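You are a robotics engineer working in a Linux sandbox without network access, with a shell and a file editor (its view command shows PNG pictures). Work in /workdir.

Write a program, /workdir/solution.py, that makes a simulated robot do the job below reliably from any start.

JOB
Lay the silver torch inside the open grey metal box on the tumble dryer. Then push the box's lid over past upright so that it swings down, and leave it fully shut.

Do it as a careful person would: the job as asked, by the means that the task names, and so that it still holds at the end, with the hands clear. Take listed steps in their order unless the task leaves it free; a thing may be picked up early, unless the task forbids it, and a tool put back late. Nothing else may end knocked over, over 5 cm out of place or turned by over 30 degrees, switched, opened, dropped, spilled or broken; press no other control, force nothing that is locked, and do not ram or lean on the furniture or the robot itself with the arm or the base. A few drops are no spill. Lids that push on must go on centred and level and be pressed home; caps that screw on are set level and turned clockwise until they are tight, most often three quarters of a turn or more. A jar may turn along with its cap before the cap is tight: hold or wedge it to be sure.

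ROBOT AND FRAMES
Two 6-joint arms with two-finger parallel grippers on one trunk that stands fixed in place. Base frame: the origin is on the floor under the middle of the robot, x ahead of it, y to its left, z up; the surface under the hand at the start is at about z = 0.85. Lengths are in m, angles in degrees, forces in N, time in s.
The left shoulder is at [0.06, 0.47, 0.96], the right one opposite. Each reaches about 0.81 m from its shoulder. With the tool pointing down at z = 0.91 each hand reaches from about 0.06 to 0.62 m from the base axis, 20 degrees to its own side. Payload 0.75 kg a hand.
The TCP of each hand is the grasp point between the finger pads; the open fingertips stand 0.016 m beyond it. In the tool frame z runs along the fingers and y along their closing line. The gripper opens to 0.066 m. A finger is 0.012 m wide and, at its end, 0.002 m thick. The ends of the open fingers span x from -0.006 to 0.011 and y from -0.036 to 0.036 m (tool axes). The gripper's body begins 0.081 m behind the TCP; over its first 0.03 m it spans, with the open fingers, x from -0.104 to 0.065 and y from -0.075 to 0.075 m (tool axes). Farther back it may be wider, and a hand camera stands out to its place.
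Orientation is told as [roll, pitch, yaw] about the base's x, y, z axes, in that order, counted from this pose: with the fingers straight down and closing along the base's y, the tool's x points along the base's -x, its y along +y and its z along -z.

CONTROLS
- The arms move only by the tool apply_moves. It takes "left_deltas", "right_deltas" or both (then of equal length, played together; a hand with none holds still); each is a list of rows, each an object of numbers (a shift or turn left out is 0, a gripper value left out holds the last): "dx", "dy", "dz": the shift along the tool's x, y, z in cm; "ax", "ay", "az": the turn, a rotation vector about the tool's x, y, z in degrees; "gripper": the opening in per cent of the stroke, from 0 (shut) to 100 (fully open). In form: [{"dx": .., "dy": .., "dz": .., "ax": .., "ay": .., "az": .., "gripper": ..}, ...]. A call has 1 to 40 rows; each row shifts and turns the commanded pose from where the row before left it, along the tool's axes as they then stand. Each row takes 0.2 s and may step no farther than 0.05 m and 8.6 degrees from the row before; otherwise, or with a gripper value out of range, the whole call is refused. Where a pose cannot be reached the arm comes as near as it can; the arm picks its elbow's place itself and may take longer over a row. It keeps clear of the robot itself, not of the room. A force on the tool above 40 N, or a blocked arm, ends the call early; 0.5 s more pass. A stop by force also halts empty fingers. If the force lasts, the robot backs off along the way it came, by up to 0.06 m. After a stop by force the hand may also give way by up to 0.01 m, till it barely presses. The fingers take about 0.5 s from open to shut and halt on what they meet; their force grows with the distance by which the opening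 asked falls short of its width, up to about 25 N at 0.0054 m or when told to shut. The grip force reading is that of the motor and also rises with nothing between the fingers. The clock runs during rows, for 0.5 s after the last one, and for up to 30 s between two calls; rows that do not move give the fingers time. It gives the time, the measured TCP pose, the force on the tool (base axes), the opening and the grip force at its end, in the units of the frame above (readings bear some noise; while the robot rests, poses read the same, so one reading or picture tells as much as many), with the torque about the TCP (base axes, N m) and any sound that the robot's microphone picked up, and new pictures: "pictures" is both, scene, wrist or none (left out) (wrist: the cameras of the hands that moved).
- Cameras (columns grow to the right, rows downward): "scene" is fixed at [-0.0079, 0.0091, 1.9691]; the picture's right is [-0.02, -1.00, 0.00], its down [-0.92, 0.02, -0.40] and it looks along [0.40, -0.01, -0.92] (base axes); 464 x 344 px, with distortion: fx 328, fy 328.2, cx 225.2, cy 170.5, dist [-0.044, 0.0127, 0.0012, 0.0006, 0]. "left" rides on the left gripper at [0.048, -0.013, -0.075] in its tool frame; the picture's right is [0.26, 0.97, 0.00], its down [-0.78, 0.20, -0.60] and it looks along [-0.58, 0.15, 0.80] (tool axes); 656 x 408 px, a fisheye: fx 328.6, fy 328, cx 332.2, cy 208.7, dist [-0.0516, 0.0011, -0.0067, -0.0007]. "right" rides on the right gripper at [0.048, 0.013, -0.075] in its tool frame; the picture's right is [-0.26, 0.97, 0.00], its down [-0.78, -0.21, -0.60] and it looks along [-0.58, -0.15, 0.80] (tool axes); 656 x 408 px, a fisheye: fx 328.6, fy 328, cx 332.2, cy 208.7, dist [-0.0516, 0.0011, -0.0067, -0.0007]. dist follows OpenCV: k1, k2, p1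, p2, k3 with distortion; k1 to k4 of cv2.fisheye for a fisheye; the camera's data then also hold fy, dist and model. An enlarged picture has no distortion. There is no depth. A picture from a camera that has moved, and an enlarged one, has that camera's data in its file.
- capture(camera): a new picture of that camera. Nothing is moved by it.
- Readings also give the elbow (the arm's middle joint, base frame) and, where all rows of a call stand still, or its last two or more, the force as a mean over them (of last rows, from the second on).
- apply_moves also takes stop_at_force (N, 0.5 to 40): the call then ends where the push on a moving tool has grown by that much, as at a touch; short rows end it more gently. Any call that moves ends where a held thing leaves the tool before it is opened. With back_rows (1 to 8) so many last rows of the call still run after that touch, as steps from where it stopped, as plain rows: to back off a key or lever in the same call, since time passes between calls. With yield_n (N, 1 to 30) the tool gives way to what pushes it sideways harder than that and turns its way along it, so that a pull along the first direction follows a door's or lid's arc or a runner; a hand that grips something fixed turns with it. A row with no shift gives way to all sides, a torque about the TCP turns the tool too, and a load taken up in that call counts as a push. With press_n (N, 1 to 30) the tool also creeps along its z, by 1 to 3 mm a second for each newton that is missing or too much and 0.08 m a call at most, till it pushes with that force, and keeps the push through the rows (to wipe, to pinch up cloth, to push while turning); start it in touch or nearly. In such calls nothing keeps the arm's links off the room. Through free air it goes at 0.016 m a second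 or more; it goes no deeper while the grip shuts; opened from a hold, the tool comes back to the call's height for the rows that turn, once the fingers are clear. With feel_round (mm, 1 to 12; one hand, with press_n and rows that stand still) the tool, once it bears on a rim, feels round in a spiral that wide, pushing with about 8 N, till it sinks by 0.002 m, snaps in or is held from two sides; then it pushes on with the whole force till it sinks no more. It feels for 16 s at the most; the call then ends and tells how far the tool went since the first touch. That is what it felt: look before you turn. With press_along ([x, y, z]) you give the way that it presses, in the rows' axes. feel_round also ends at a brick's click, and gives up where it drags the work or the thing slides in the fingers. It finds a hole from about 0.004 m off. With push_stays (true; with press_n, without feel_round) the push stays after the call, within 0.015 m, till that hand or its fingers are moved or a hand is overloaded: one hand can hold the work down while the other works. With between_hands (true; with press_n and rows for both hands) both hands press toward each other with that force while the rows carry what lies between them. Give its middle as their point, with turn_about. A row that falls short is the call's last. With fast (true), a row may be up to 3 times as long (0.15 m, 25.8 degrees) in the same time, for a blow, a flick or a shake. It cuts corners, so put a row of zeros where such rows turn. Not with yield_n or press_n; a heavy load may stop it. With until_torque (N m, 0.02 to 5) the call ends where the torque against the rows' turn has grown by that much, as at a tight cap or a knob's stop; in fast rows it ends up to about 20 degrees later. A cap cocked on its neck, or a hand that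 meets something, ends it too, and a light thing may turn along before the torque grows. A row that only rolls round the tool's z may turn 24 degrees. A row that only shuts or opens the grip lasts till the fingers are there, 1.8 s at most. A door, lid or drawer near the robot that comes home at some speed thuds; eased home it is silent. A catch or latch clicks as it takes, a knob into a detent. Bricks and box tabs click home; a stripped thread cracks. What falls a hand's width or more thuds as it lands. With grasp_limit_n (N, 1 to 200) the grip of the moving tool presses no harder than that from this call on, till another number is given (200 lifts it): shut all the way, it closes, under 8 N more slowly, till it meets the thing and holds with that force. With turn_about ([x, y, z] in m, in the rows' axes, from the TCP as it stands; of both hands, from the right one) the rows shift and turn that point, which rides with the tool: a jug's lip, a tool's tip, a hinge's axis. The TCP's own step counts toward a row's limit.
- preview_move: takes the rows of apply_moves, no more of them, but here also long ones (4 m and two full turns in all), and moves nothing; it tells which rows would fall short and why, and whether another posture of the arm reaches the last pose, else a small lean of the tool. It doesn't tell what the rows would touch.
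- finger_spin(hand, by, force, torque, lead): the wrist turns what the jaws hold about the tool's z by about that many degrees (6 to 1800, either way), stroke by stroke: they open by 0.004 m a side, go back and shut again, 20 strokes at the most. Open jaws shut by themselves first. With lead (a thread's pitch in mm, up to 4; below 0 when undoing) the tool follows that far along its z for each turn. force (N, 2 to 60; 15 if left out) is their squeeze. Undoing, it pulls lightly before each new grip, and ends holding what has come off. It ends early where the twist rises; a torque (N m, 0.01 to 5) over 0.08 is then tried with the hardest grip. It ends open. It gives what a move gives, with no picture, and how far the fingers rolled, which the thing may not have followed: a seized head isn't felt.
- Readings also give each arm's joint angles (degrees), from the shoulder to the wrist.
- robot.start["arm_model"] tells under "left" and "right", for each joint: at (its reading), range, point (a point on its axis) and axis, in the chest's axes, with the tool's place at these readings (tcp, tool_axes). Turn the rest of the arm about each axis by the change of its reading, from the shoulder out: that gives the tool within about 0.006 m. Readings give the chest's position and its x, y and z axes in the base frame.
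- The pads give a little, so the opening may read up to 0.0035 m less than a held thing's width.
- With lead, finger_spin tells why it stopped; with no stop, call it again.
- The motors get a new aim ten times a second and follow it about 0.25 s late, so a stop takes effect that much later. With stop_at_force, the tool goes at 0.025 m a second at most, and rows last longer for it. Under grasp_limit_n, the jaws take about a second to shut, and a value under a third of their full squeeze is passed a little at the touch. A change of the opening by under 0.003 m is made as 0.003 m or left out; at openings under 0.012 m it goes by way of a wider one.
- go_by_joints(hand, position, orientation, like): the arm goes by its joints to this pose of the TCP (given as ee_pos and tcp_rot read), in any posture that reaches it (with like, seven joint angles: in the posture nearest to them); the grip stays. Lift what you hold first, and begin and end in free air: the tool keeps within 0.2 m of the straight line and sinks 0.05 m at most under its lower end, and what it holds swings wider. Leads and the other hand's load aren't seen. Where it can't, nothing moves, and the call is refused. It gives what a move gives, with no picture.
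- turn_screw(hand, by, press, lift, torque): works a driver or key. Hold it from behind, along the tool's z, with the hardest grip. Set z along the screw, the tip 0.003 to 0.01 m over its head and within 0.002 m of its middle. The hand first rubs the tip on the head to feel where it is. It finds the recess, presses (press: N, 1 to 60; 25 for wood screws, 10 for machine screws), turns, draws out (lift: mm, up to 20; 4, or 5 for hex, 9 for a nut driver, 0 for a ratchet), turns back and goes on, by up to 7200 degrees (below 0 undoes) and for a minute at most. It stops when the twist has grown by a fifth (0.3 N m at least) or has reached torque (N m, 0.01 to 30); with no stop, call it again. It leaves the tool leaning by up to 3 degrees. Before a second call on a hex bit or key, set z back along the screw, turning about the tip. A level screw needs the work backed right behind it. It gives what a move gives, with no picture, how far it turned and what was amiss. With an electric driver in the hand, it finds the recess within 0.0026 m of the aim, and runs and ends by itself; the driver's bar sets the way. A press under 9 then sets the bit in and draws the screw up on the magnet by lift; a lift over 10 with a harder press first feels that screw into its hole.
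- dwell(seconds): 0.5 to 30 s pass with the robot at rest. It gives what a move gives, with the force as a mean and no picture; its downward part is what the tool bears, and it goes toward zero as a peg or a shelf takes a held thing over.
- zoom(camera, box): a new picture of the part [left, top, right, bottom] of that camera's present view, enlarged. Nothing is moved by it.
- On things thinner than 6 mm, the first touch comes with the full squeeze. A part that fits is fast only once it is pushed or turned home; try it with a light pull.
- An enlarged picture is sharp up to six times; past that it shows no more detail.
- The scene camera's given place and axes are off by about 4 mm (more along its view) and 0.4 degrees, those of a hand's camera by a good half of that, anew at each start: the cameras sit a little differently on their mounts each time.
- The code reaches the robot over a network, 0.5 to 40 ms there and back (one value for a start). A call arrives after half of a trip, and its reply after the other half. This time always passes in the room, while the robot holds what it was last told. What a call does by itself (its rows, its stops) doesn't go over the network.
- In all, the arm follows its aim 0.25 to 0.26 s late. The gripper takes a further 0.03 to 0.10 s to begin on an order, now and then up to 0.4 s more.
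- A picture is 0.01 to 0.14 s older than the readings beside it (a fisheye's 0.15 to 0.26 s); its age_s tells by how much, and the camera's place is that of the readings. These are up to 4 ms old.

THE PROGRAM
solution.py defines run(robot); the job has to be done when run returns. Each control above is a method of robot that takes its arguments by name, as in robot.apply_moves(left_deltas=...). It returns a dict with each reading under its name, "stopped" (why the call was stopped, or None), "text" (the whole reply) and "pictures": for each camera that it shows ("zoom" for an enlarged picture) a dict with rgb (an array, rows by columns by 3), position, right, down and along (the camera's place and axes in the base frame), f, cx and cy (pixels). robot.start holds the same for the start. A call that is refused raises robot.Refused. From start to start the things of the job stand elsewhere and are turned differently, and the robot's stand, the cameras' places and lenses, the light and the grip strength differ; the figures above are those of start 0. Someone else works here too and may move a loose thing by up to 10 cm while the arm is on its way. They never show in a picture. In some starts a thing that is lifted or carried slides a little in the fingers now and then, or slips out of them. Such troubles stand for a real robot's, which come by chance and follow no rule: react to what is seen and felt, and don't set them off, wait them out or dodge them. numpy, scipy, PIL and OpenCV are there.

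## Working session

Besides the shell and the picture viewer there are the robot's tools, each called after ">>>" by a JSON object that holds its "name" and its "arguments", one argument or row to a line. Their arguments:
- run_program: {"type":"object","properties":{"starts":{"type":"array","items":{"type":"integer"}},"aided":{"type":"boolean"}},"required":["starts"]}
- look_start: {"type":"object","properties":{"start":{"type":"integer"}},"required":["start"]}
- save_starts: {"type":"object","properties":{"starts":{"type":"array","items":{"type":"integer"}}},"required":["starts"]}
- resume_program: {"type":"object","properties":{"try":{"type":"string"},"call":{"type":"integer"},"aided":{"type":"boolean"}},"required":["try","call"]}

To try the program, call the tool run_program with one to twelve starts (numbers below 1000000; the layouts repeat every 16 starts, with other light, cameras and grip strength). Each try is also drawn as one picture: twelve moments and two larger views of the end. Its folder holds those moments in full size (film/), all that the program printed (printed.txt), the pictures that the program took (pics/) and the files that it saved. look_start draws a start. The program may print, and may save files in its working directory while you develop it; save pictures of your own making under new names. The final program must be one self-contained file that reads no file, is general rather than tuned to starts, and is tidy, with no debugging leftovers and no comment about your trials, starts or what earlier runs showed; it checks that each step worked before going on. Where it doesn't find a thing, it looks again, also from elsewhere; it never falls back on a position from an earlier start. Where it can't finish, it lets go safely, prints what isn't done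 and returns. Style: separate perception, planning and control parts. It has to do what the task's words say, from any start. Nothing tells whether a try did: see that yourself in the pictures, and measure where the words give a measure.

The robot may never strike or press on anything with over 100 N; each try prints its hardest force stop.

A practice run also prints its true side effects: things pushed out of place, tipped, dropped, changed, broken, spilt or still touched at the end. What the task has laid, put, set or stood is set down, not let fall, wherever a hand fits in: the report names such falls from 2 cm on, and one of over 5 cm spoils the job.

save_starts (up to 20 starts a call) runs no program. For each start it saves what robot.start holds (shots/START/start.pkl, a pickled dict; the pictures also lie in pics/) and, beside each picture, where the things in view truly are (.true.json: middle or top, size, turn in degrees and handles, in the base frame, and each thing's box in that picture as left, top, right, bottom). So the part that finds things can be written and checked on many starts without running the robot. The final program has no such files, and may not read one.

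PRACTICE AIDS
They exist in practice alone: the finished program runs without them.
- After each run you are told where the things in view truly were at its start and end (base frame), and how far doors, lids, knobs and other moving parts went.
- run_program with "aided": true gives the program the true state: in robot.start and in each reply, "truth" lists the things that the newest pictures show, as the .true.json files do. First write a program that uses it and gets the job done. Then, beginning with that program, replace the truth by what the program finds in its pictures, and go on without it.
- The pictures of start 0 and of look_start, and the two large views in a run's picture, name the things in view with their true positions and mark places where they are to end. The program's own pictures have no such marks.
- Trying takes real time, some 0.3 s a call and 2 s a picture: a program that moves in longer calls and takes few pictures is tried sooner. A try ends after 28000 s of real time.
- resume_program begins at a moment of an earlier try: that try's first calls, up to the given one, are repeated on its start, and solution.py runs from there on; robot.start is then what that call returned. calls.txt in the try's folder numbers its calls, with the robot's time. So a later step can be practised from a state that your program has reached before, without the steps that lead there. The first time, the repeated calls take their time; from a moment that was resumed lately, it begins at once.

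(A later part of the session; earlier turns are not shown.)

```bash
cd /workdir; cat dev/src/4_arm.py dev/src/5_job.py
```

```text
# ======================================================================================
# Control: moving the arms and doing the job step by step
# ======================================================================================

CARRY_HEIGHT = 0.11
HELD_WIDTH = (0.022, 0.046)
BORNE_LAG = 0.012       # a hand this far above its aim rests on something
ATTEMPTS = 6


class Setback(Exception):
    """A step did not work, but may after a fresh look."""


class Failure(Exception):
    """The job cannot be finished."""


class Arm:
    """Turns poses into rows of apply_moves and keeps track of the arm's aim."""

    def __init__(self, robot, side):
        self.robot, self.side = robot, side
        self.reply = robot.start
        self.aim = self.home = self.pose
        self.holding = False
        self.clicks = 0

    @property
    def pose(self):
        roll, pitch, yaw = self.reply[f"{self.side}_tcp_rot"]
        axes = rot(2, yaw) @ rot(1, pitch) @ rot(0, roll) @ TOOL_DOWN
        return Frame(np.array(self.reply[f"{self.side}_ee_pos"]), axes)

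    @property
    def width(self):
        return self.reply[f"{self.side}_grip_width"]

    @property
    def lag(self):
        """How far the hand is above its aim."""
        return self.pose.origin[2] - self.aim.origin[2]

    def path(self, start, goal, step):
        """Poses from start to goal; the yaw goes the way that the wrist's roll allows."""
        ends = []
        for tool in (start, goal):
            angles, outward = tool_angles(tool.axes), outward_heading(self.side, tool.origin)
            angles[0] = outward + wrap(angles[0] - outward)
            ends.append(angles)
        count = int(np.ceil(max(norm(goal.origin - start.origin) / step,
                                np.abs(ends[1] - ends[0]).sum() / 6, 1)))
        poses = [Frame(start.origin + f * (goal.origin - start.origin),
                       tool_axes(*(ends[0] + f * (ends[1] - ends[0]))))
                 for f in np.arange(1, count + 1) / count]
        return [leaned_into_reach(self.side, pose) for pose in poses]

    def move(self, *goals, step=0.025, **options):
        """Go through the goals. False if the robot stopped or fell short on the way."""
        rows = []
        for goal in goals:
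            for pose in self.path(self.aim, goal, step):
                rows += rows_between(self.aim, pose, elbow_rows(self.side, self.aim, pose))
                self.aim = pose
        return self.play(rows + [{"dx": 0.0}], **options)

    def travel(self, *goals, step=0.025):
        """Move through free air. The joints' friction can read as a push there: go on slower."""
        for goal in goals:
            if not any(self.move(goal, step=step / slower) for slower in (1, 2, 3, 4, 4)):
                raise Setback(f"the {self.side} arm was held up")

    def play(self, rows, **options):
        for first in range(0, len(rows), 40):
            self.reply = self.robot.apply_moves(
                **{f"{self.side}_deltas": rows[first:first + 40]}, **options)
            lines = self.reply["text"].splitlines()
            self.clicks += any(line.startswith("heard") and "click" in line for line in lines)
            halted = bool(self.reply["stopped"]) or "out of reach" in self.reply["text"]
            if halted:
                self.aim = self.pose
            if self.holding and not HELD_WIDTH[0] < self.width < HELD_WIDTH[1]:
                self.holding = False
                raise Setback("the torch is not between the fingers")
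            if halted:
                return False
        return True

    def press_down(self, force):
        """Push straight down with this force, and come back up."""
        above = self.aim
        along = (-UP @ self.aim.axes).tolist()
        self.play([{"dx": 0.0}] * 15, press_n=force, press_along=along)
        note("pressed", self.pose.origin - above.origin, np.array(self.reply[f"{self.side}_force"]), self.reply["text"])
        self.aim = self.pose
        self.travel(above, step=0.01)

    def set_opening(self, width):
        self.holding = False
        self.play([{"gripper": 100 * width / STROKE}, {"dx": 0.0}, {"dx": 0.0}])

    def grip(self):
        self.set_opening(0)
        self.holding = True
        self.play([{"dx": 0.0}])

    def view(self):
        picture = self.robot.capture(camera=self.side)["pictures"][self.side]
        return HandView(picture, self.pose, self.width, self.side)

    def rise(self):
        """Straight up, until the hand and what it holds pass over everything but the lid."""
        gap = TOP_Z + TORCH_AXIS_HEIGHT + CARRY_HEIGHT - self.aim.origin[2]
        if gap > 0.005:
            self.travel(self.aim.shifted(gap * UP), step=0.015)

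    def park(self):
        if norm(self.aim.origin - self.home.origin) > 0.01:
            self.rise()
            self.travel(self.home)


def elbow_rows(side, start, goal):
    """Rows needed to turn a nearly straight elbow slowly, as its friction reads as force."""
    spans = np.array([norm(wrist_offset(side, tool)) for tool in (start, goal)])
    bends = 2 * np.degrees(np.arccos(np.minimum(spans / (UPPER_ARM + FOREARM), 1)))
    return abs(bends[1] - bends[0]) / np.interp(bends.min(), (25, 40, 60), (1, 2.5, 10))


def rows_between(start, goal, at_least):
    """Rows of apply_moves, each short enough, that lead from one pose to another."""
    change = start.inverse() @ goal
    turn = rotation_vector(change.axes)
    count = int(np.ceil(max(norm(change.origin) / 0.045, norm(turn) / 8, at_least, 1)))
    back = cv2.Rodrigues(np.radians(-turn / count))[0]
    shift, rows = 100 * change.origin / count, []
    for _ in range(count):
        values = map(float, [*shift, *turn / count])
        rows.append(dict(zip(("dx", "dy", "dz", "ax", "ay", "az"), values)))
        shift = back @ shift
    return rows


class Job:
    def __init__(self, robot):
        self.cameras = Cameras(robot)
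        self.left, self.right = Arm(robot, "left"), Arm(robot, "right")
        self.pick_pose = None
        self.undone = ["the torch is not laid in the box", "the lid is not shut"]

    def do(self):
        box = self.put_torch_in_box()
        self.undone.pop(0)
        self.shut_lid(box)
        self.undone.pop(0)

    # Looking

    def outlooks(self):
        """The scene picture, then enlarged parts of it, then views from the left hand."""
        whole = self.cameras.scene()
        yield whole
        for corner in ((-1, 1), (-1, -1), (1, 1), (1, -1)):
            yield self.cameras.close_up(whole, WORK_CENTRE + vec(*(WORK_HALF * corner / 2.5), 0), 0.24)
        self.left.rise()
        for place, yaw in (((0.3, 0.33), -10), ((0.3, 0.12), -30), ((0.42, 0.3), -70)):
            self.left.travel(Frame(vec(*place, TOP_Z + 0.26), tool_axes(yaw, 0, 0)))
            yield self.cameras.scene()
            yield self.left.view()

    def search(self, name, find, *known):
        for view in self.outlooks():
            found = find(view, *known)
            if found:
                return found
        raise Failure(f"no {name} is to be seen")

    def find_box(self, seen_before=None):
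        return self.search("open box", self.cameras.find_box, seen_before)

    def survey(self):
        box = self.find_box()
        torch = self.search("torch", self.cameras.find_torch, box)
        clutter = [thing for thing in find_clutter(self.cameras.scene(), WORK_CENTRE, WORK_HALF)
                   if norm(thing[:2] - torch.origin[:2]) < thing[2] + (0.2 if thing[3] > 0.05 else 0.08)]
        return Scene(box, torch, clutter)

    # The torch

    def put_torch_in_box(self):
        """Returns the box once the torch is seen to lie in it."""
        for attempts_left in range(ATTEMPTS, -1, -1):
            scene = self.survey()
            if room_in_box(scene.torch, scene.box) > -0.006:
                self.left.park()
                return scene.box
            if attempts_left:
                try:
                    self.move_torch(scene)
                except Setback as setback:
                    print(f"Looking again, as {setback}.")
                self.free_left_hand()
        raise Failure("no attempt got the torch into the box")

    def move_torch(self, scene):
        grip, rating = plan_grasp("left", scene)
        laying, rating2 = plan_laying("left", grip, scene)
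        note("plan", rating, rating2, tool_angles((scene.torch @ grip.inverse()).axes), tool_angles(laying.axes))
        if rating < -0.06:
            raise Failure("the hand has no way to take the torch and lay it in the box")
        bias = self.measure_bias(scene.box, laying)
        grip = self.pick(scene, grip, bias)
        self.lay(scene, grip, bias_of(bias))

    def measure_bias(self, box, laying):
        """Compare the box in the hand's camera with the box in the scene camera."""
        views = []
        for pose in box_viewpoints(box, laying):
            self.left.travel(pose)
            views.append(self.left.view())
        bias, match = hand_bias(views, box_rater(LID_OPEN), box, np.zeros(6))
        note("bias", match, bias * (1000, 1000, 1000, 1, 1, 1))
        self.left.travel(self.left.aim.shifted(0.06 * UP))
        if match < HAND_BOX_MATCH:
            raise Setback("the hand's camera does not show the box where it was")
        return bias

    def approach(self, scene, grasp, box_bias):
        """Close in on the torch by the hand's camera. Returns the grasp as the arm reads it."""
        arm, views = self.left, []
        expected = bias = box_bias * (1, 1, 1, 0, 0, 0)
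        arm.travel(standoff(as_read(grasp, bias_of(bias)), 0.17))
        if not same_place(self.find_box(scene.box), scene.box):
            raise Setback("the box has been moved")
        for distance in (0.09, 0.045):
            arm.travel(standoff(as_read(grasp, bias_of(bias)), distance))
            views.append(arm.view())
            bias, match = hand_bias(views, torch_rater(0), scene.torch, expected)
            note("look", match, bias * (1000, 1000, 1000, 1, 1, 1))
            if match < HAND_TORCH_MATCH:
                raise Setback("the hand's camera does not show the torch where it was")
        return as_read(grasp, bias_of(bias))

    def pick(self, scene, grip, box_bias):
        """Take the torch up. Returns how it sits in the fingers."""
        arm, grasp = self.left, scene.torch @ grip.inverse()
        self.pick_pose = goal = self.approach(scene, grasp, box_bias)
        arm.set_opening(plan_opening(scene, grasp))
        arm.travel(goal.shifted(max(-arm.lag, 0) * UP), step=0.012)
        for _ in range(2):
            too_high = arm.pose.origin[2] - goal.origin[2]
            if too_high > 0.002:
                arm.travel(arm.aim.shifted(-min(too_high, 0.008) * UP))
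        note("grasp", 1000 * (arm.pose.origin - goal.origin), 1000 * arm.lag, arm.width)
        if arm.pose.origin[2] - goal.origin[2] > 0.008:
            raise Setback("the fingers did not get down beside the torch")
        arm.grip()
        grip = grip_in_view(arm.view(), grip)
        if not grip:
            arm.set_opening(RELEASE_WIDTH)
            raise Setback("the torch does not sit in the fingers as planned")
        arm.rise()
        return grip

    def lay(self, scene, grip, bias):
        arm = self.left
        for _ in range(4):
            laying, rating = plan_laying("left", grip, scene)
            if rating < -0.03:
                break
            arm.travel(as_read(laying, bias).shifted(CARRY_HEIGHT * UP))
            box = self.find_box(scene.box)
            if not same_place(box, scene.box):
                scene = replace(scene, box=box)
                continue
            grip = grip_in_view(arm.view(), grip) or grip
            laying, rating = plan_laying("left", grip, scene)
            note("lay", rating, tool_angles(laying.axes))
            if rating >= -0.03 and self.lower(as_read(laying, bias)):
                arm.set_opening(RELEASE_WIDTH)
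                return
            arm.rise()
        raise Setback("the torch could not be lowered into the box")

    def lower(self, goal):
        """Lower the torch until something bears it. False if that is too high above the goal."""
        arm = self.left
        for height in (CARRY_HEIGHT, 0.06, 0.04, *np.arange(0.024, -0.04, -0.007)):
            arm.travel(goal.shifted(height * UP), step=0.025 if height == CARRY_HEIGHT else 0.01)
            if arm.lag > BORNE_LAG:
                break
        note("down", 1000 * height, 1000 * arm.lag, arm.width)
        return arm.pose.origin[2] - goal.origin[2] < 0.02

    def free_left_hand(self):
        """Put back what the hand still holds, and take the hand out of the way."""
        arm = self.left
        if arm.holding:
            with suppress(Setback):
                arm.rise()
                self.lower(self.pick_pose)
        if arm.width < RELEASE_WIDTH - 0.003:
            arm.set_opening(RELEASE_WIDTH)
        arm.park()
        arm.set_opening(STROKE)

    # The lid

    def shut_lid(self, box):
        for height in (0.195, 0.18, 0.165):
            try:
                box = self.push_lid(box, height)
            except Setback as setback:
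                print(f"Looking again, as {setback}.")
            self.right.park()
            if self.cameras.lid_is_open(box):
                continue
            if self.right.clicks and not FORCE_PRESS:
                return
            if not self.cameras.find_torch(self.cameras.scene(), box, box.origin, BOX_HALF):
                self.press_lid(box)
                return
        raise Failure("the lid did not swing down")

    def push_lid(self, box, height):
        """Tip the lid over from behind with shut fingers. Returns the box as last seen."""
        arm = self.right
        arm.set_opening(0)
        arm.travel(lid_stroke(box, height)[0])
        if self.cameras.lid_is_open(box):
            box = self.find_box(box)
        waiting, behind, over = lid_stroke(box, height)
        arm.clicks = 0
        arm.travel(waiting, behind)
        arm.travel(over, step=0.012)
        arm.travel(over.shifted(0.05 * UP), waiting.shifted(0.02 * UP))
        return box

    def press_lid(self, box):
        """Press a lid that came down without a click onto its catch."""
        arm, touch = self.left, lid_pressing_pose(box)
        arm.set_opening(0)
        arm.travel(touch.shifted(0.08 * UP), touch.shifted(0.02 * UP))
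        for force in (15, 30):
            arm.clicks = 0
            arm.press_down(force)
            if arm.clicks:
                break
        arm.park()

    def withdraw(self):
        self.free_left_hand()
        self.right.park()


def run(robot):
    job = Job(robot)
    try:
        job.do()
    except (Setback, Failure, robot.Refused) as problem:
        print(f"Stopped, as {problem}.")
        with suppress(Setback, robot.Refused):
            job.withdraw()
    print("Not done: " + "; ".join(job.undone) if job.undone else "The torch is in the box and the lid is shut.")
FORCE_PRESS = False
```

```bash
cd /workdir; cat dev/src/1_geometry.py dev/src/2a_core.py
```

```text
"""Lay the torch in the open box on the dryer, then tip the box's lid shut.

The file has four parts: geometry, perception, planning and control. The scene
camera finds the things, the hand cameras place them against the fingers, the left
hand moves the torch and the right hand pushes the lid. Units: metres and degrees.
"""
from contextlib import suppress
from dataclasses import dataclass, replace

import cv2
import numpy as np
from scipy.ndimage import binary_fill_holes

# ======================================================================================
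# Geometry: shapes of the things and of the hand, and shared mathematics
# ======================================================================================

TOP_Z = 0.85
UP = np.array([0.0, 0.0, 1.0])
TOOL_DOWN = np.diag([-1.0, 1.0, -1.0])
STROKE = 0.066
CLUTTER_HEIGHTS = (0.012, 0.075)    # of small things such as pegs, and of their basket

# Box frame: x along the hinge, y from the hinge to the lock, origin under its middle.
BOX_HALF = np.array([0.124, 0.0845])
BOX_HEIGHT = 0.0525
BOX_FLOOR = 0.004
BOX_WALL = 0.002
HINGE = np.array([0.0, -0.0855, 0.0535])
LID_DEPTH = 0.024
LID_OPEN = 105.0

# Torch frame: x along its axis towards the head, z up, origin in its middle.
TORCH_STATIONS = np.array([-0.083, 0.023, 0.045, 0.083])
TORCH_RADII = np.array([0.015, 0.015, 0.022, 0.022])
TORCH_BALANCE = 0.01
TORCH_SLOPE = 3.2
TORCH_AXIS_HEIGHT = 0.0195
SWITCH_HALF = (0.009, 0.0055)
SWITCH_CENTRE = np.array([0.009, 0.0, 0.016])
SWITCH_ROLL = -18.0     # a torch at rest has its switch this far round from the top


def rot(axis, degrees):
    """Rotation matrices about axis 0, 1 or 2, for a number or an array of angles."""
    angle = np.radians(np.asarray(degrees, float))
    i, j = (axis + 1) % 3, (axis + 2) % 3
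    matrix = np.zeros(angle.shape + (3, 3))
    matrix[..., axis, axis] = 1
    matrix[..., i, i] = matrix[..., j, j] = np.cos(angle)
    matrix[..., j, i] = np.sin(angle)
    matrix[..., i, j] = -np.sin(angle)
    return matrix


def wrap(degrees):
    return (degrees + 180.0) % 360.0 - 180.0


def norm(vectors):
    return np.linalg.norm(vectors, axis=-1)


def unit(vectors):
    return vectors / np.maximum(norm(vectors), 1e-12)[..., None]


def vec(*parts):
    return np.stack(np.broadcast_arrays(*parts), -1).astype(float)


def rotation_vector(matrix):
    return np.degrees(cv2.Rodrigues(matrix)[0].ravel())


@dataclass(frozen=True)
class Frame:
    """A rigid placement, or a batch of them along leading axes."""
    origin: np.ndarray
    axes: np.ndarray

    def __call__(self, points):
        return points @ np.swapaxes(self.axes, -1, -2) + self.origin[..., None, :]

    def __matmul__(self, inner):
        shift = (self.axes @ inner.origin[..., None])[..., 0]
        return Frame(self.origin + shift, self.axes @ inner.axes)

    def inverse(self):
        back = np.swapaxes(self.axes, -1, -2)
        return Frame(-(back @ self.origin[..., None])[..., 0], back)

    def shifted(self, shift):
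        return Frame(self.origin + shift, self.axes)

    @property
    def heading(self):
        return np.degrees(np.arctan2(self.axes[..., 1, 0], self.axes[..., 0, 0]))


SWITCH = Frame(rot(0, SWITCH_ROLL) @ SWITCH_CENTRE, rot(0, SWITCH_ROLL))


def tool_axes(yaw, pitch, roll):
    """Tool pointing down, then pitched towards the heading `yaw` and rolled about it."""
    return rot(2, yaw) @ rot(0, roll) @ rot(1, -np.asarray(pitch)) @ TOOL_DOWN


def tool_angles(axes):
    """The yaw, pitch and roll of tool_axes."""
    m = axes @ TOOL_DOWN
    return np.degrees([np.arctan2(-m[0, 1], m[1, 1]), np.arctan2(m[2, 0], m[2, 2]),
                       np.arcsin(m[2, 1])])


def lying_torch(x, y, heading, ground=TOP_Z):
    return Frame(vec(x, y, ground + TORCH_AXIS_HEIGHT), rot(2, heading) @ rot(1, -TORCH_SLOPE))


def resting_torch(x, y, heading, box):
    """The torch at this place, borne by the top, the box's floor or the box's rim."""
    stations = np.linspace(-0.081, 0.081, 55)
    local = (box.inverse() @ lying_torch(x, y, heading))(vec(stations, 0, 0))
    inward = (BOX_HALF - np.abs(local[:, :2])).min(-1)
    ground = np.where(inward > 0, BOX_FLOOR, 0.0)
    if inward.max() > 0.008 and inward.min() < -0.004:
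        ground[np.abs(inward) < 0.003] = BOX_HEIGHT
    height = TOP_Z + ground + torch_radius(stations)
    tail, head = np.ix_(np.flatnonzero(stations < TORCH_BALANCE), np.flatnonzero(stations > TORCH_BALANCE))
    slope = (height[head] - height[tail]) / (stations[head] - stations[tail])
    middle = height[tail] - slope * stations[tail]
    best = np.unravel_index((middle + slope * TORCH_BALANCE).argmax(), slope.shape)
    rise = np.degrees(np.arctan(slope[best]))
    return Frame(vec(x, y, middle[best]), rot(2, heading) @ rot(1, -rise))


def standing_box(x, y, heading):
    return Frame(vec(x, y, TOP_Z), rot(2, heading))


def lid_frame(angle):
    """The lid in the box frame; at angle 0 its points have their box coordinates."""
    turn = rot(0, angle)
    return Frame(HINGE - turn @ HINGE, turn)


def torch_radius(station):
    return np.interp(station, TORCH_STATIONS, TORCH_RADII)


def maximise(score, mean, spread, rounds=25, count=400):
    """Cross-entropy search. `score` rates an array of parameter rows at once."""
    random = np.random.default_rng(0)
    mean, root = np.asarray(mean, float), np.diag(np.asarray(spread, float))
    best, best_value = mean, -np.inf
    for tries in [8 * count] + [count] * rounds:
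        rows = mean + random.standard_normal((tries, len(mean))) @ root.T
        rows[0] = best
        values = score(rows)
        elite = rows[np.argsort(-values)[:count // 8]]
        best, best_value = elite[0], values.max()
        scatter = (elite - mean).T @ (elite - mean) / len(elite)
        root = np.linalg.cholesky(0.75 * scatter + 0.25 * root @ root.T)
        mean = elite.mean(0)
    return best, best_value


# ======================================================================================
# Perception: the shapes of the box and the torch are fitted to the edges in pictures
# ======================================================================================

DIRECTIONS = 16


class EdgeMap:
    """For each direction, how well each pixel agrees with an edge that brightens that way."""

    def __init__(self, rgb, usable):
        self.light = cv2.GaussianBlur(np.log(rgb.astype(np.float32).mean(-1) + 12), (0, 0), 1.0)
        gx, gy = (cv2.Sobel(self.light, cv2.CV_32F, *order, scale=1 / 8) for order in ((1, 0), (0, 1)))
        size = np.hypot(gx, gy) + 1e-6
        self.detail = cv2.GaussianBlur(size ** 2 / (size ** 2 + 0.02 ** 2), (0, 0), 1.0)
        rows, columns = np.indices(size.shape, np.float32)
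        beside = [cv2.remap(size, columns + sign * gx / size, rows + sign * gy / size,
                            cv2.INTER_LINEAR) for sign in (-1, 1)]
        faint = max(3 * np.median(size[usable]), 0.008) if usable.any() else 1
        self.strength = (size >= np.maximum(*beside)) * usable * size / (size + 2 * faint)
        self.angle = np.degrees(np.arctan2(gy, gx))
        self.levels = {}

    def level(self, blur):
        if blur not in self.levels:
            maps = []
            for direction in np.arange(DIRECTIONS) * 360 / DIRECTIONS:
                agreeing = self.strength * np.exp(-(wrap(self.angle - direction) / 24) ** 2)
                spread = cv2.GaussianBlur(agreeing.astype(np.float32), (0, 0), blur)
                maps.append(np.tanh(spread * blur * 3.2))
            maps = np.array(maps)
            self.levels[blur] = maps - maps.mean(0)
        return self.levels[blur]


@dataclass(frozen=True)
class Outline:
    """Edge samples of a thing. Seen along a ray, the side towards ray x tangent should be
    the brighter one; `reverse` is what an edge of the opposite sense counts."""
    points: np.ndarray
    tangents: np.ndarray
    weight: np.ndarray
    reverse: np.ndarray

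    @staticmethod
    def join(parts):
        columns = [(points, np.broadcast_to(tangents, points.shape),
                    np.broadcast_to(weight, len(points)), np.broadcast_to(reverse, len(points)))
                   for points, tangents, weight, reverse in parts]
        return Outline(*(np.concatenate(column) for column in zip(*columns)))

    def only(self, keep):
        return Outline(self.points[keep], self.tangents[keep], self.weight[keep], self.reverse[keep])


def direction_index(tangents):
    angle = np.degrees(np.arctan2(tangents[..., 1], tangents[..., 0])) + 90
    return np.round(angle * DIRECTIONS / 360).astype(int) % DIRECTIONS


class View:
    """A picture with its camera."""

    def __init__(self, picture, name=None):
        self.picture, self.rgb, self.name = picture, picture["rgb"], name
        self.camera = Frame(np.array(picture["position"]),
                            np.column_stack([picture[k] for k in ("right", "down", "along")]))
        self.usable = np.zeros(self.rgb.shape[:2], bool)
        self.usable[3:-3, 3:-3] = True
        self._edges = None

    @property
    def edges(self):
        self._edges = self._edges or EdgeMap(self.rgb, self.usable)
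        return self._edges

    def project(self, points):
        p = self.picture
        x, y, z = np.moveaxis((points - self.camera.origin) @ self.camera.axes, -1, 0)
        if p.get("model") == "fisheye":
            off_axis = np.maximum(np.hypot(x, y), 1e-9)
            angle = np.minimum(np.arctan2(off_axis, z), 1.4)
            scale = angle * np.polyval([*p["dist"][::-1], 1], angle ** 2) / off_axis
            a, b = x * scale, y * scale
        else:
            a, b = x / z, y / z
            if p.get("model") == "radial":
                k1, k2, p1, p2, k3 = p["dist"]
                r2 = a * a + b * b
                gain = np.polyval([k3, k2, k1, 1], r2)
                a, b = (a * gain + 2 * p1 * a * b + p2 * (r2 + 2 * a * a),
                        b * gain + 2 * p2 * a * b + p1 * (r2 + 2 * b * b))
        return vec(p["cx"] + p["f"] * a, p["cy"] + p.get("fy", p["f"]) * b)

    def pixels(self, points):
        height, width = self.usable.shape
        u, v = np.moveaxis(np.round(self.project(points)).astype(int), -1, 0)
        return np.clip(v, 0, height - 1), np.clip(u, 0, width - 1)

    def sees(self, points):
        return self.usable[self.pixels(points)]

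    def cover(self, points, margin):
        """The part of the picture that the points span."""
        hull = cv2.convexHull(np.round(self.project(points)).astype(np.int32))
        cover = np.zeros(self.usable.shape, np.uint8)
        cv2.fillConvexPoly(cover, hull, 1)
        cv2.polylines(cover, [hull], True, 1, 2 * margin)
        return cover > 0

    def matcher(self, outline, near, blur):
        """A function that rates placements of the outline, all close to `near`, from 0 to 1."""
        points = near(outline.points)
        outline = outline.only(self.sees(points))
        points, ahead = near(outline.points), near(outline.points + 0.001 * outline.tangents)
        index = direction_index(self.project(ahead) - self.project(points))
        opposite = (index + DIRECTIONS // 2) % DIRECTIONS
        maps = self.edges.level(blur)
        weight = outline.weight / max(outline.weight.sum(), 10)

        def rate(frames):
            v, u = self.pixels(frames(outline.points))
            return np.maximum(maps[index, v, u], outline.reverse * maps[opposite, v, u]) @ weight

        return rate

    def from_above(self, centre, half, cell):
        """The level area round `centre` as a camera in the same place would see it, if it
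        looked straight down. A thing then keeps its look wherever it lies in the area."""
        x, y = (np.arange(c + h, c - h, -cell) for c, h in zip(centre, half))
        grid = vec(x[:, None], y, centre[2])
        u, v = np.moveaxis(self.project(grid).astype(np.float32), -1, 0)
        rgb = cv2.remap(self.rgb, u, v, cv2.INTER_CUBIC, borderMode=cv2.BORDER_REPLICATE)
        eye = self.camera.origin
        plan = View({"rgb": rgb, "position": eye, "right": (0, -1, 0), "down": (-1, 0, 0),
                     "along": (0, 0, -1), "f": (eye[2] - centre[2]) / cell,
                     "cx": (y[0] - eye[1]) / cell, "cy": (x[0] - eye[0]) / cell})
        plan.usable &= self.sees(grid)
        return plan, grid


class HandView(View):
    """A hand camera's picture, without the fingers and the dark rim of the lens."""

    def __init__(self, picture, tool, width, name=None):
        super().__init__(picture, name)
        self.tool = tool
        rows, columns = np.indices(self.usable.shape)
        self.usable &= np.hypot(columns - picture["cx"], rows - picture["cy"]) < 0.95 * picture["f"]
        fingers = np.zeros(self.usable.shape, bool)
        for side in (-1, 1):
            finger = [(x, side * (width / 2 + y), 0.016 - 0.062 * f) for f in np.linspace(0, 1.4, 12)
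                      for x in (-0.006 - 0.022 * f, 0.011 + 0.019 * min(f, 1))
                      for y in (0, 0.002 + 0.03 * f)]
            fingers |= self.cover(tool(np.array(finger)), 9)
        grey = cv2.GaussianBlur(self.rgb.mean(-1), (0, 0), 1.5)
        black = fingers & (grey < 1.5 * np.percentile(grey[fingers & self.usable], 35) + 6)
        self.usable &= cv2.dilate(black.astype(np.uint8), np.ones((11, 11))) == 0


def rectangle_edges(half, z, step=0.008):
    """Points and tangents round a level rectangle, without its rounded corners."""
    points, tangents = [], []
    for axis, sign in ((0, 1), (0, -1), (1, 1), (1, -1)):
        reach = half[axis] - 0.012
        along = np.linspace(-reach, reach, int(2 * reach / step) + 1)
        points.append(vec(along, sign * half[1], z) if axis == 0 else vec(sign * half[0], along, z))
        tangents.append(np.tile(np.eye(3)[axis] * (sign if axis == 0 else -sign), (len(along), 1)))
    return np.concatenate(points), np.concatenate(tangents)


def shell_hit(eye, rays, closed_z, open_z):
    """Distance along each ray to a tray with the box's footprint; infinite where it misses."""
    low, high = vec(*-BOX_HALF, min(closed_z, open_z)), vec(*BOX_HALF, max(closed_z, open_z))
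    nearest = np.full(len(rays), np.inf)
    for axis, place in ((0, low[0]), (0, high[0]), (1, low[1]), (1, high[1]), (2, closed_z)):
        distance = (place - eye[axis]) / (rays[:, axis] + 1e-12)
        hit = eye + distance[:, None] * rays
        inside = ((hit > low - 1e-6) & (hit < high + 1e-6)).all(-1) & (distance > 0)
        nearest = np.where(inside, np.minimum(nearest, distance), nearest)
    return nearest


def box_outline(eye, lid_angle, parts=("body", "lid")):
    """The edges of the box that can be seen from `eye`, in the box frame."""
    lid, lid_top = lid_frame(lid_angle), HINGE[2] + LID_DEPTH
    edges = []
    if "body" in parts:
        edges += [(*rectangle_edges(BOX_HALF, BOX_HEIGHT), 1.3, 1),
                  (*rectangle_edges(BOX_HALF - 0.002, 0.001), 0.25, 1),
                  (*rectangle_edges(BOX_HALF - 0.005, BOX_FLOOR), 0.8, 1)]
    if "lid" in parts:
        for z in (HINGE[2], lid_top):
            points, tangents = rectangle_edges(BOX_HALF, z)
            edges.append((lid(points), tangents @ lid.axes.T, 1, 1))
    edges = Outline.join(edges)

    def first_hit(points):
        rays = unit(points - eye)
        return np.minimum(shell_hit(eye, rays, BOX_FLOOR, BOX_HEIGHT),
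                          shell_hit(lid.inverse()(eye[None])[0], rays @ lid.axes, lid_top, HINGE[2]))

    aside = 0.004 * unit(np.cross(edges.points - eye, edges.tangents))
    free = [np.isinf(first_hit(edges.points + sign * aside)) for sign in (1, -1)]
    against_room = free[0] != free[1]
    tangents = np.where((against_room & free[1])[:, None], -edges.tangents, edges.tangents)
    outline = Outline(edges.points, tangents, edges.weight * np.where(against_room, 1, 0.75),
                      np.where(against_room, 0.5, 1))
    return outline.only(first_hit(edges.points) > norm(edges.points - eye) - 0.003)


def torch_outline(eye):
    """The edges of the torch that can be seen from `eye`, in the torch frame."""
    axis = np.array([1.0, 0, 0])
    towards = unit(eye * (0, 1, 1))
    across = np.cross(axis, towards)
    parts = []
    stations = np.linspace(-0.078, 0.08, 40)
    flare = (torch_radius(stations + 0.001) - torch_radius(stations - 0.001)) / 0.002
    radii = torch_radius(stations)
    lean = np.clip((radii + flare * (eye[0] - stations)) / norm(eye[1:]), -0.95, 0.95)[:, None]
    for side in (-1, 1):
        outward = lean * towards + side * np.sqrt(1 - lean ** 2) * across
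        parts.append((stations[:, None] * axis + radii[:, None] * outward,
                      axis + flare[:, None] * outward, 1 + (stations > TORCH_STATIONS[1]) * 0.5, 1))
    angles = np.radians(np.linspace(-60, 60, 8))[:, None]
    outward = np.cos(angles) * towards + np.sin(angles) * across
    for station, weight in ((-0.082, 1), (-0.064, 0.3), (0.053, 0.3), (0.059, 0.3), (0.066, 0.3), (0.083, 1)):
        facing = abs(station) > 0.08 and (eye[0] - station) * station > 0
        rim = -outward if facing else outward
        parts.append((station * axis + torch_radius(station) * rim, np.cross(axis, rim), weight, 1))
    for side in (-1, 1):
        long = vec(np.linspace(-0.006, 0.006, 5), side * SWITCH_HALF[1], 0)
        short = vec(side * SWITCH_HALF[0], np.linspace(-0.003, 0.003, 3), 0)
        parts += [(SWITCH(long), -side * axis, 2, 0), (SWITCH(short), side * SWITCH.axes[:, 1], 2, 0)]
    return Outline.join(parts)


def eye_in(frame, view):
    return frame.inverse()(view.camera.origin[None])[0]


def fit(views, rater, place, start, spread, blurs, prior=0.0):
    """Search, coarse to fine, for the parameters with which `place(view, rows)` makes a
    thing match the views. Returns them and the worst match. `rater(view, near, blur)` gives the
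    function that rates placements; `prior` is the cost of straying by one `spread`."""
    start, spread = np.asarray(start, float), np.asarray(spread, float)
    row = start
    for blur in blurs:
        rates = [rater(view, place(view, row), blur) for view in views]

        def matches(rows):
            return [rate(place(view, rows)) for view, rate in zip(views, rates)]

        def score(rows):
            return np.mean(matches(rows), 0) - prior * (((rows - start) / spread) ** 2).sum(-1)

        row, _ = maximise(score, row, spread * max(blur / blurs[0], 0.25), 14, 50 * len(start) + 50)
    return row, float(min(matches(row)))


def sweep(view, outline_at, place, centre, half, cell, count):
    """Try `place(x, y, heading)` all over an area. Returns the best few x, y, heading."""
    plan, grid = view.from_above(centre, half, cell)
    height, width = plan.usable.shape
    pad = int(0.3 / cell)
    maps = np.pad(plan.edges.level(1.6), ((0, 0), (pad, pad), (pad, pad)))
    middle = plan.project(np.asarray(centre))
    best, best_heading = np.full((height, width), -np.inf), np.zeros((height, width))
    for heading in range(-180, 180, 5):
        frame = place(centre[0], centre[1], heading)
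        outline = outline_at(eye_in(frame, plan)).only(slice(None, None, 2))
        pixels = plan.project(frame(outline.points))
        index = direction_index(plan.project(frame(outline.points + 0.001 * outline.tangents)) - pixels)
        corners = np.clip(np.round(pixels - middle).astype(int) + pad, 0, 2 * pad)
        total = np.zeros((height, width), np.float32)
        for (u, v), k, weight, reverse in zip(corners, index, outline.weight, outline.reverse):
            window = maps[:, v:v + height, u:u + width]
            opposite = window[(k + DIRECTIONS // 2) % DIRECTIONS]
            total += float(weight) * np.maximum(window[k], float(reverse) * opposite)
        total /= outline.weight.sum()
        best_heading[total > best] = heading
        best = np.maximum(best, total)
    return [np.array([*grid[at][:2], best_heading[at]]) for at in peaks(best, grid, 0.025, count)]


def bias_of(rows):
    """Rows of shift and turn as a Frame: how a hand truly lies from where it is read."""
    return Frame(rows[..., :3], rot(2, rows[..., 5]) @ rot(1, rows[..., 4]) @ rot(0, rows[..., 3]))


def truly(tool, bias):
    return Frame(tool.origin + bias.origin, bias.axes @ tool.axes)


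def as_read(tool, bias):
    return Frame(tool.origin - bias.origin, bias.axes.T @ tool.axes)


def apparent(thing, view, bias):
    """Where a thing seems to be in a hand's picture when the hand has this bias."""
    return view.tool @ truly(view.tool, bias).inverse() @ thing
```

```bash
cd /workdir; cat dev/src/2b_find.py dev/src/2c_cameras.py dev/src/3_planning.py
```

```text
def box_rater(lid_angle, parts=("body", "lid")):
    return lambda view, near, blur: view.matcher(
        box_outline(eye_in(near, view), lid_angle, parts), near, blur)


def patch(stations, offsets, z):
    return vec(np.reshape(stations, (-1, 1)), offsets, z).reshape(-1, 3)


def switch_contrast(view, torches):
    """How much darker the switch is than the metal before and behind it."""
    spots = [SWITCH(patch(shift + np.array([-0.005, 0, 0.005]), (-0.003, 0.003), 0))
             for shift in (0, -0.019, 0.019)]
    light = [view.edges.light[view.pixels(torches(spot))].mean(-1) for spot in spots]
    return np.clip(np.minimum(light[1], light[2]) - light[0], 0, 0.4)


def surface_likeness(plan, torches):
    """High for an evenly lit strip that is full of detail and has plain ground on one side."""
    stations = np.linspace(-0.078, 0.078, 27)
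    radii = torch_radius(stations)[:, None]
    body = plan.pixels(torches(patch(stations, radii * (-0.6, -0.2, 0.2, 0.6), 0)))
    detail, light = plan.edges.detail[body], plan.edges.light[body]
    thirds = detail.reshape(*detail.shape[:-1], 3, -1).mean(-1)
    uneven = np.abs(light - np.median(light, -1, keepdims=True)).mean(-1)
    beside = [plan.edges.detail[plan.pixels(torches(patch(stations, side * (radii + (0.01, 0.018, 0.026)), 0)))].mean(-1)
              for side in (-1, 1)]
    return 1.4 * thirds.min(-1) - np.minimum(*beside) - 2.2 * uneven


def torch_rater(surface_weight):
    def rater(view, near, blur):
        edges = view.matcher(torch_outline(eye_in(near, view)), near, blur)
        return lambda torches: (edges(torches) + 0.75 * switch_contrast(view, torches)
                                + (surface_weight and surface_weight * surface_likeness(view, torches)))
    return rater


def colourful(view):
    light = np.log(cv2.GaussianBlur(view.rgb.astype(np.float32), (0, 0), 1.0) + 10)
    tint = light - light.mean(-1, keepdims=True)
    return np.ptp(tint - np.median(tint[view.usable], 0), axis=-1) > 0.55


def dark_spots(plan, grid, count):
    """Places that may be the switch: small, dark and with lighter grey all round."""
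    light = plan.edges.light
    reach = round(0.015 / norm(grid[0, 0] - grid[0, 1]))
    around = []
    for angle in np.radians(np.arange(0, 360, 30)):
        ray = np.zeros((2 * reach + 1,) * 2, np.uint8)
        end = reach + np.round(reach * np.array([np.cos(angle), np.sin(angle)])).astype(int)
        around.append(cv2.dilate(light, cv2.line(ray, (reach, reach), tuple(end), 1)))
    depth = cv2.GaussianBlur(np.sort(around, 0)[:4].mean(0) - light, (0, 0), 2.0)
    depth *= plan.usable & (cv2.blur(colourful(plan).astype(np.float32), (reach, reach)) < 0.3)
    return [grid[at] for at in peaks(depth, grid, 0.015, count)]


def peaks(values, grid, apart, count):
    values = values.copy()
    for _ in range(count):
        at = np.unravel_index(values.argmax(), values.shape)
        yield at
        values[norm(grid - grid[at]) < apart] = -np.inf


def torch_candidates(view, centre, half, count):
    """What looks most like a lying torch in an area: (likeness, x, y and heading), best first."""
    plan, grid = view.from_above((*centre[:2], TOP_Z + TORCH_AXIS_HEIGHT + SWITCH.origin[2]), half, 0.0015)
    if not plan.usable.any():
        return []
    headings, found = np.arange(-180, 180, 4.0), []
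    for spot in dark_spots(plan, grid, count):
        rows = np.column_stack([(spot - rot(2, headings) @ SWITCH.origin)[:, :2], headings])
        torches = lying_torch(*rows.T)
        best = (surface_likeness(plan, torches) + switch_contrast(plan, torches)).argmax()
        for start in rows[[best, best - len(rows) // 2]]:
            row, likeness = fit([plan], torch_rater(1.0), lambda _, rows: lying_torch(*rows.T),
                                start, (0.002, 0.002, 4), (1.5,))
            found.append((likeness, row))
    return sorted(found, key=lambda candidate: -candidate[0])


def fit_torch(view, row, box):
    """The torch near x, y and heading `row`, at the height that the box gives it there."""
    for blurs in ((2.5,), (2.0, 1.0)):
        rest = resting_torch(*row, box)
        lift = lying_torch(*row).inverse() @ rest
        row, match = fit([view], torch_rater(0), lambda _, rows: lying_torch(*rows.T) @ lift,
                         row, (0.004, 0.004, 3), blurs)
    return match, resting_torch(*row, box)


def fit_box(view, row):
    row, match = fit([view], box_rater(LID_OPEN), lambda _, rows: standing_box(*rows.T),
                     row, (0.01, 0.01, 2), (2.0, 1.2))
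    return match, row


def find_clutter(view, centre, half):
    """Upright cylinders (x, y, radius, height) that cover the coloured things in an area."""
    cell = 0.003
    plan, grid = view.from_above((*centre[:2], TOP_Z + CLUTTER_HEIGHTS[1]), half, cell)
    lit = plan.rgb.max(-1) > 0.45 * np.percentile(plan.rgb.max(-1), 75)
    blobs = binary_fill_holes(colourful(plan) & plan.usable).astype(np.uint8)
    eye, found = view.camera.origin, []
    for _ in range(60):
        inward = cv2.distanceTransform(blobs, cv2.DIST_L2, 5) * cell
        at = np.unravel_index(inward.argmax(), inward.shape)
        if inward[at] < 0.004:
            break
        disc = norm(grid - grid[at]) < 1.1 * inward[at] + 0.006
        blobs[disc] = 0
        if lit[disc].mean() > 0.5:
            height = CLUTTER_HEIGHTS[int(inward[at] > 0.035)]
            place = eye + (grid[at] - eye) * (eye[2] - TOP_Z - height) / (eye[2] - grid[at][2])
            found.append((*place[:2], inward[at], height))
    return found


WORK_CENTRE = np.array([0.52, 0.12, TOP_Z])
WORK_HALF = np.array([0.32, 0.48])
BOX_MATCH = 0.22            # least matches that count as having found a thing
TORCH_MATCH = 0.78
HAND_BOX_MATCH = 0.28
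HAND_TORCH_MATCH = 0.58
OPEN_LID_MATCH = 0.28
BIAS_SPREAD = (0.008, 0.008, 0.008, 3, 3, 3)


def placing(frame):
    return np.array([*frame.origin[:2], frame.heading])


def box_middle(row):
    return standing_box(*row)(np.array([[0, -0.04, 0.06]]))[0]


def hand_bias(views, rater, thing, expected):
    """The bias with which a hand's views show the thing where it is, and the match."""
    return fit(views, rater, lambda view, rows: apparent(thing, view, bias_of(rows)),
               expected, BIAS_SPREAD, (14, 7, 3.5, 2), prior=0.003)


def same_place(box, other):
    corners = vec(*np.array([BOX_HALF, -BOX_HALF]).T, 0)
    return norm(box(corners) - other(corners)).max() < 0.009


def grip_in_view(view, grip):
    """The held torch in the tool frame as the hand's camera shows it; None if it does not.
    A camera that looks into the torch's head cannot tell, and `grip` is taken on trust."""
    sight = eye_in(view.tool @ grip, view) - SWITCH.origin
    if sight[2] < 0.25 * sight[0]:
        return grip
    row, match = fit([view], torch_rater(0), lambda _, rows: view.tool @ grip @ bias_of(rows),
                     np.zeros(6), (0.012, 0.002, 0.005, 8, 7, 2), (20, 10, 5, 3), prior=0.003)
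    note("in hand", match, row * (1000, 1000, 1000, 1, 1, 1))
    return grip @ bias_of(row) if match > HAND_TORCH_MATCH else None


class Cameras:
    """Takes pictures and finds things in them; each find is checked in a close-up."""

    def __init__(self, robot):
        self.robot = robot

    def scene(self):
        return View(self.robot.capture(camera="scene")["pictures"]["scene"], "scene")

    def close_up(self, view, centre, radius):
        reach = radius * view.camera.axes[:, :2] @ (4 / 3, 1)
        size = np.array(view.usable.shape[::-1])
        low = np.clip(view.project(centre - reach), 0, size - 24)
        high = np.clip(view.project(centre + reach), low + 24, size)
        reply = self.robot.zoom(camera=view.name, box=[int(value) for value in (*low, *high)])
        return View(reply["pictures"]["zoom"], view.name)

    def find_box(self, view, seen_before=None):
        """The open box, or None."""
        guesses = sweep(view, lambda eye: box_outline(eye, LID_OPEN), standing_box,
                        WORK_CENTRE + BOX_HEIGHT * UP, WORK_HALF, 0.005, 4)
        guesses += [placing(seen_before)] if seen_before else []
        _, row = max((fit_box(view, guess) for guess in guesses), key=lambda result: result[0])
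        match, row = fit_box(self.close_up(view, box_middle(row), 0.19), row)
        box = standing_box(*row)
        note("box", match, row)
        confirmed = seen_before and same_place(box, seen_before)
        return box if match > (0.75 if confirmed else 1) * BOX_MATCH else None

    def find_torch(self, view, box, centre=WORK_CENTRE, half=WORK_HALF):
        """The torch, or None."""
        tried = []
        for _, guess in torch_candidates(view, centre, half, 12):
            place = lying_torch(*guess).origin
            if len(tried) == 3 or any(norm(place - other) < 0.04 for other in tried):
                continue
            tried.append(place)
            near = self.close_up(view, place, 0.12)
            fits = [(*fit_torch(near, row, box), likeness)
                    for likeness, row in torch_candidates(near, place, (0.13, 0.13), 8)[:4]]
            match, torch, likeness = max(fits, key=lambda result: result[0], default=(0, None, 0))
            note("torch", match, likeness, torch and placing(torch))
            if match + 0.3 * likeness > TORCH_MATCH:
                return torch
        return None

    def lid_is_open(self, box):
        view = self.close_up(self.scene(), box_middle(placing(box)), 0.19)
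        _, match = fit([view], box_rater(LID_OPEN, ("lid",)), lambda _, rows: standing_box(*rows.T),
                       placing(box), (0.004, 0.004, 0.5), (1.5,))
        note("open lid", match)
        return match > OPEN_LID_MATCH


# ======================================================================================
# Planning: where the hands go
# ======================================================================================

SHOULDER = {"left": np.array([0.06, 0.47, 0.96]), "right": np.array([0.06, -0.47, 0.96])}
UPPER_ARM, FOREARM, HAND_LENGTH = 0.306, 0.300, 0.200
REACH = 0.585           # shoulder to wrist, with the elbow still a little bent
WRIST_BEND = (22.0, 120.0)
WRIST_ROLL = 150.0
AMPLE = 0.025           # clearance beyond this earns nothing
GRIP_RISE = 0.005       # the TCP's height over the torch's axis
PICK_WIDTH = 0.058
RELEASE_WIDTH = 0.046


@dataclass(frozen=True)
class Scene:
    box: Frame
    torch: Frame
    clutter: list
    lid: float = LID_OPEN


def hand_outline(width):
    """Points on the hand's outside in the tool frame: (fingers, body, hand camera)."""
    fingers = [(x, side * (width / 2 + 0.002 + 0.028 * f), 0.016 - 0.071 * f)
               for side in (-1, 1) for f in np.linspace(0, 1, 6)
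               for x in (-0.006 - 0.021 * f, 0.011 + 0.019 * f)]
    rail = [(x, y, -0.076) for x in (-0.022, 0.022) for y in np.linspace(-0.075, 0.075, 9)]
    housing = [(x, y, z) for x, z in ((-0.1, -0.097), (-0.112, -0.12), (-0.065, -0.11))
               for y in (-0.022, 0.022)]
    wrist = [(x, y, z) for x in (-0.035, 0.035) for y in (-0.035, 0.035) for z in (-0.14, -0.2)]
    camera = [(x, y, z) for x, z in ((0.052, -0.074), (0.066, -0.085), (0.042, -0.08))
              for y in (-0.023, 0.0, 0.023)]
    return np.array(fingers), np.array(rail + housing + wrist), np.array(camera)


def wrist_offset(side, tool):
    return tool.origin - HAND_LENGTH * tool.axes[..., 2] - SHOULDER[side]


def strain(side, tool):
    """0 for a pose that the arm takes with ease, else how far it is off, roughly in metres."""
    wrist = wrist_offset(side, tool)
    span = norm(wrist)
    out, elbow_axis = unit(wrist), unit(np.cross(UP, wrist))
    cosine = (span ** 2 + FOREARM ** 2 - UPPER_ARM ** 2) / (2 * span * FOREARM)
    droop = np.arccos(np.clip(cosine, -1, 1))[..., None]
    forearm = out * np.cos(droop) + np.cross(elbow_axis, out) * np.sin(droop)
    pointing = tool.axes[..., 2]
    bend_axis = unit(np.cross(forearm, pointing))
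    bend = np.degrees(np.arccos(np.clip((forearm * pointing).sum(-1), -1, 1)))
    roll = np.degrees(np.arccos(np.clip((bend_axis * tool.axes[..., 1]).sum(-1), -1, 1)))
    twist = np.degrees(np.arccos(np.clip((bend_axis * elbow_axis).sum(-1), -1, 1)))
    excess = (np.maximum(WRIST_BEND[0] - bend, 0) + np.maximum(bend - WRIST_BEND[1], 0)
              + np.maximum(roll - WRIST_ROLL, 0) + np.maximum(twist - 90, 0))
    return np.maximum(span - REACH, 0) + 0.001 * excess


def leaned_into_reach(side, tool):
    """The same TCP, with the wrist leaned towards the shoulder as far as reach demands."""
    for _ in range(60):
        wrist = wrist_offset(side, tool)
        if norm(wrist) <= REACH:
            break
        lean = unit(np.cross(tool.axes[:, 2], wrist)) * np.radians(0.5)
        tool = Frame(tool.origin, cv2.Rodrigues(lean)[0] @ tool.axes)
    return tool


def block_distance(points, centre, half):
    beyond = np.abs(points - centre) - half
    return norm(np.maximum(beyond, 0)) + np.minimum(beyond.max(-1), 0)


def clearance(points, scene):
    """The least distance from the points to the box's walls, its lid and the clutter."""
    local = scene.box.inverse()(points)
    aside = np.abs(block_distance(local[..., :2], 0, BOX_HALF - BOX_WALL / 2)) - BOX_WALL / 2
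    least = np.hypot(aside, np.maximum(local[..., 2] - BOX_HEIGHT, 0))
    in_lid = lid_frame(scene.lid).inverse()(local)
    lid = block_distance(in_lid, UP * (HINGE[2] + LID_DEPTH / 2), (*BOX_HALF, LID_DEPTH / 2))
    least = np.minimum(least, lid)
    for x, y, radius, height in scene.clutter:
        beyond = vec(norm(points[..., :2] - (x, y)) - radius, points[..., 2] - TOP_Z - height)
        least = np.minimum(least, norm(np.maximum(beyond, 0)) + np.minimum(beyond.max(-1), 0))
    return least.min(-1)


def torch_clearance(points, torch):
    local = torch.inverse()(points)
    radial = norm(local[..., 1:]) - torch_radius(local[..., 0])
    axial = np.maximum(np.abs(local[..., 0]) - TORCH_STATIONS[-1], 0)
    return np.where(axial > 0, np.hypot(np.maximum(radial, 0), axial), radial).min(-1)


def room_in_box(torch, box):
    """How far the torch's sides are inside the box's walls; below 0 where they are not."""
    ends = (box.inverse() @ torch)(vec(TORCH_STATIONS[[0, -1]], 0, 0))
    along = unit(ends[..., 1, :2] - ends[..., 0, :2])[..., None, ::-1]
    extent = np.abs(ends[..., :2]) + np.abs(along) * TORCH_RADII[[0, -1], None]
    return (BOX_HALF - BOX_WALL - extent).min((-1, -2))


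def lowest_point(torch):
    centres = torch(vec(TORCH_STATIONS, 0, 0))[..., 2]
    level = norm(torch.axes[..., :2, 0])[..., None]
    return (centres - TORCH_RADII * level).min(-1)


def grip_on(station, pitch, facing):
    """The torch in the tool frame, for fingers at `station` that point to the head
    (facing 0) or to the tail (facing 180)."""
    tool = Frame(vec(station, 0, GRIP_RISE), tool_axes(facing, pitch, 0))
    return tool.inverse()


def laying_pose(grip, box, x, y, yaw, roll, tip):
    """The tool pose that rests the held torch on the box's floor at x, y of the box frame.
    `tip` is how far the torch then is from its natural slope."""
    axis = TOOL_DOWN @ grip.axes[..., :, 0:1]
    forward = np.sign(axis[..., 0, 0])
    rise = np.degrees(np.arcsin(axis[..., 2, 0])) * forward
    axes = tool_axes(yaw, forward * TORCH_SLOPE - rise + tip, roll)
    torch = Frame(box(vec(x, y, 0)[..., None, :])[..., 0, :], axes @ grip.axes)
    torch = torch.shifted(vec(0, 0, box.origin[2] + BOX_FLOOR - lowest_point(torch)))
    return torch @ grip.inverse()


def rate_laying(side, grip, scene, rows):
    x, y, yaw, roll, tip = rows.T
    tool = laying_pose(grip, scene.box, x, y, yaw, roll, tip)
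    outline = tool(np.vstack(hand_outline(RELEASE_WIDTH)))
    hand = clearance(outline, scene)
    room = room_in_box(tool @ grip, scene.box)
    scrape = np.maximum(scene.box.origin[2] + BOX_FLOOR - outline[..., 2].min(-1), 0)
    margin = np.minimum(np.minimum(hand, room), AMPLE) + 0.05 * (hand + room)
    return margin - 5 * strain(side, tool) - 2 * scrape - 2e-5 * roll ** 2 - 4e-4 * tip ** 2


def rate_grasp(side, grip, scene):
    tool = scene.torch @ grip.inverse()
    fingers, body, camera = (tool(part) for part in hand_outline(PICK_WIDTH))
    around = clearance(np.concatenate([fingers, body, camera], -2), scene)
    over_torch = torch_clearance(camera, scene.torch) + 0.008
    margin = np.minimum(np.minimum(around, over_torch), AMPLE)
    above = tool.shifted(0.06 * UP - 0.04 * tool.axes[..., 2])
    return margin - 5 * strain(side, tool) - strain(side, above)


def outward_heading(side, point):
    away = point - SHOULDER[side]
    return np.degrees(np.arctan2(away[1], away[0]))


def laying_guess(side, box):
    """Start and spread of the search for x, y, yaw, roll and tip."""
    outward = outward_heading(side, box.origin)
    lengthwise = outward + wrap(2 * (box.heading - outward)) / 2
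    return [0, 0, (lengthwise + outward) / 2, 0, 0], [0.015, 0.015, 20, 4, 1]


def plan_grasp(side, scene):
    """The grip that leaves the most room both at the pick and in the box, and its rating."""
    mean, spread = laying_guess(side, scene.box)
    options = []
    for facing in (0, 180):
        def rate(rows):
            station, pitch = rows[:, 0], rows[:, 1]
            grip = grip_on(np.clip(station, -0.035, 0.0), np.clip(pitch, -25, 48), facing)
            pick, lay = rate_grasp(side, grip, scene), rate_laying(side, grip, scene, rows[:, 2:])
            return (np.minimum(pick, lay) + 0.2 * (pick + lay)
                    - 12 * (station + 0.012) ** 2 - 4e-6 * (pitch - 15) ** 2)

        row, rating = maximise(rate, [-0.012, 20] + mean, [0.008, 15] + spread, 30, 300)
        options.append((rating, grip_on(np.clip(row[0], -0.035, 0.0), np.clip(row[1], -25, 48), facing)))
    rating, grip = max(options, key=lambda option: option[0])
    return grip, rating


def plan_laying(side, grip, scene):
    """The tool pose that lays the held torch in the box, and its rating."""
    row, rating = maximise(lambda rows: rate_laying(side, grip, scene, rows),
                           *laying_guess(side, scene.box), 30, 300)
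    return laying_pose(grip, scene.box, *row), rating


def plan_opening(scene, grasp):
    """The opening for the pick: narrower where a finger comes close to something."""
    spare = clearance(grasp(hand_outline(PICK_WIDTH)[0]), scene)
    return float(np.clip(PICK_WIDTH + 2 * (spare - 0.008), 0.048, PICK_WIDTH))


def standoff(tool, distance):
    """A pose on the way to `tool`: above it, and back along the fingers."""
    return tool.shifted(distance * (0.6 * UP - 0.45 * tool.axes[:, 2]))


def beside_box(box, place, axes):
    return Frame(box(np.array([place]))[0], axes)


def box_viewpoints(box, laying):
    """Poses, turned as for laying the torch, from which the hand's camera sees into the box."""
    yaw, pitch, _ = tool_angles(laying.axes)
    return [beside_box(box, place, tool_axes(yaw, pitch, 0))
            for place in ((-0.13, 0.06, 0.16), (-0.08, 0.02, 0.11))]


def lid_stroke(box, height):
    """Poses of the right hand: waiting, behind the open lid, and with it well past upright."""
    axes = tool_axes(box.heading + 65, 45, 0)
    return (beside_box(box, (-0.2, -0.3, 0.25), tool_axes(box.heading + 45, 15, 0)),
            beside_box(box, (-0.06, -0.21, height), axes), beside_box(box, (-0.06, -0.03, height), axes))


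def lid_pressing_pose(box):
    """The left hand with its fingertips on the shut lid, near the lock."""
    place = (-0.02, 0.06, HINGE[2] + LID_DEPTH + 0.016)
    return beside_box(box, place, tool_axes(outward_heading("left", box.origin), 15, 0))
```

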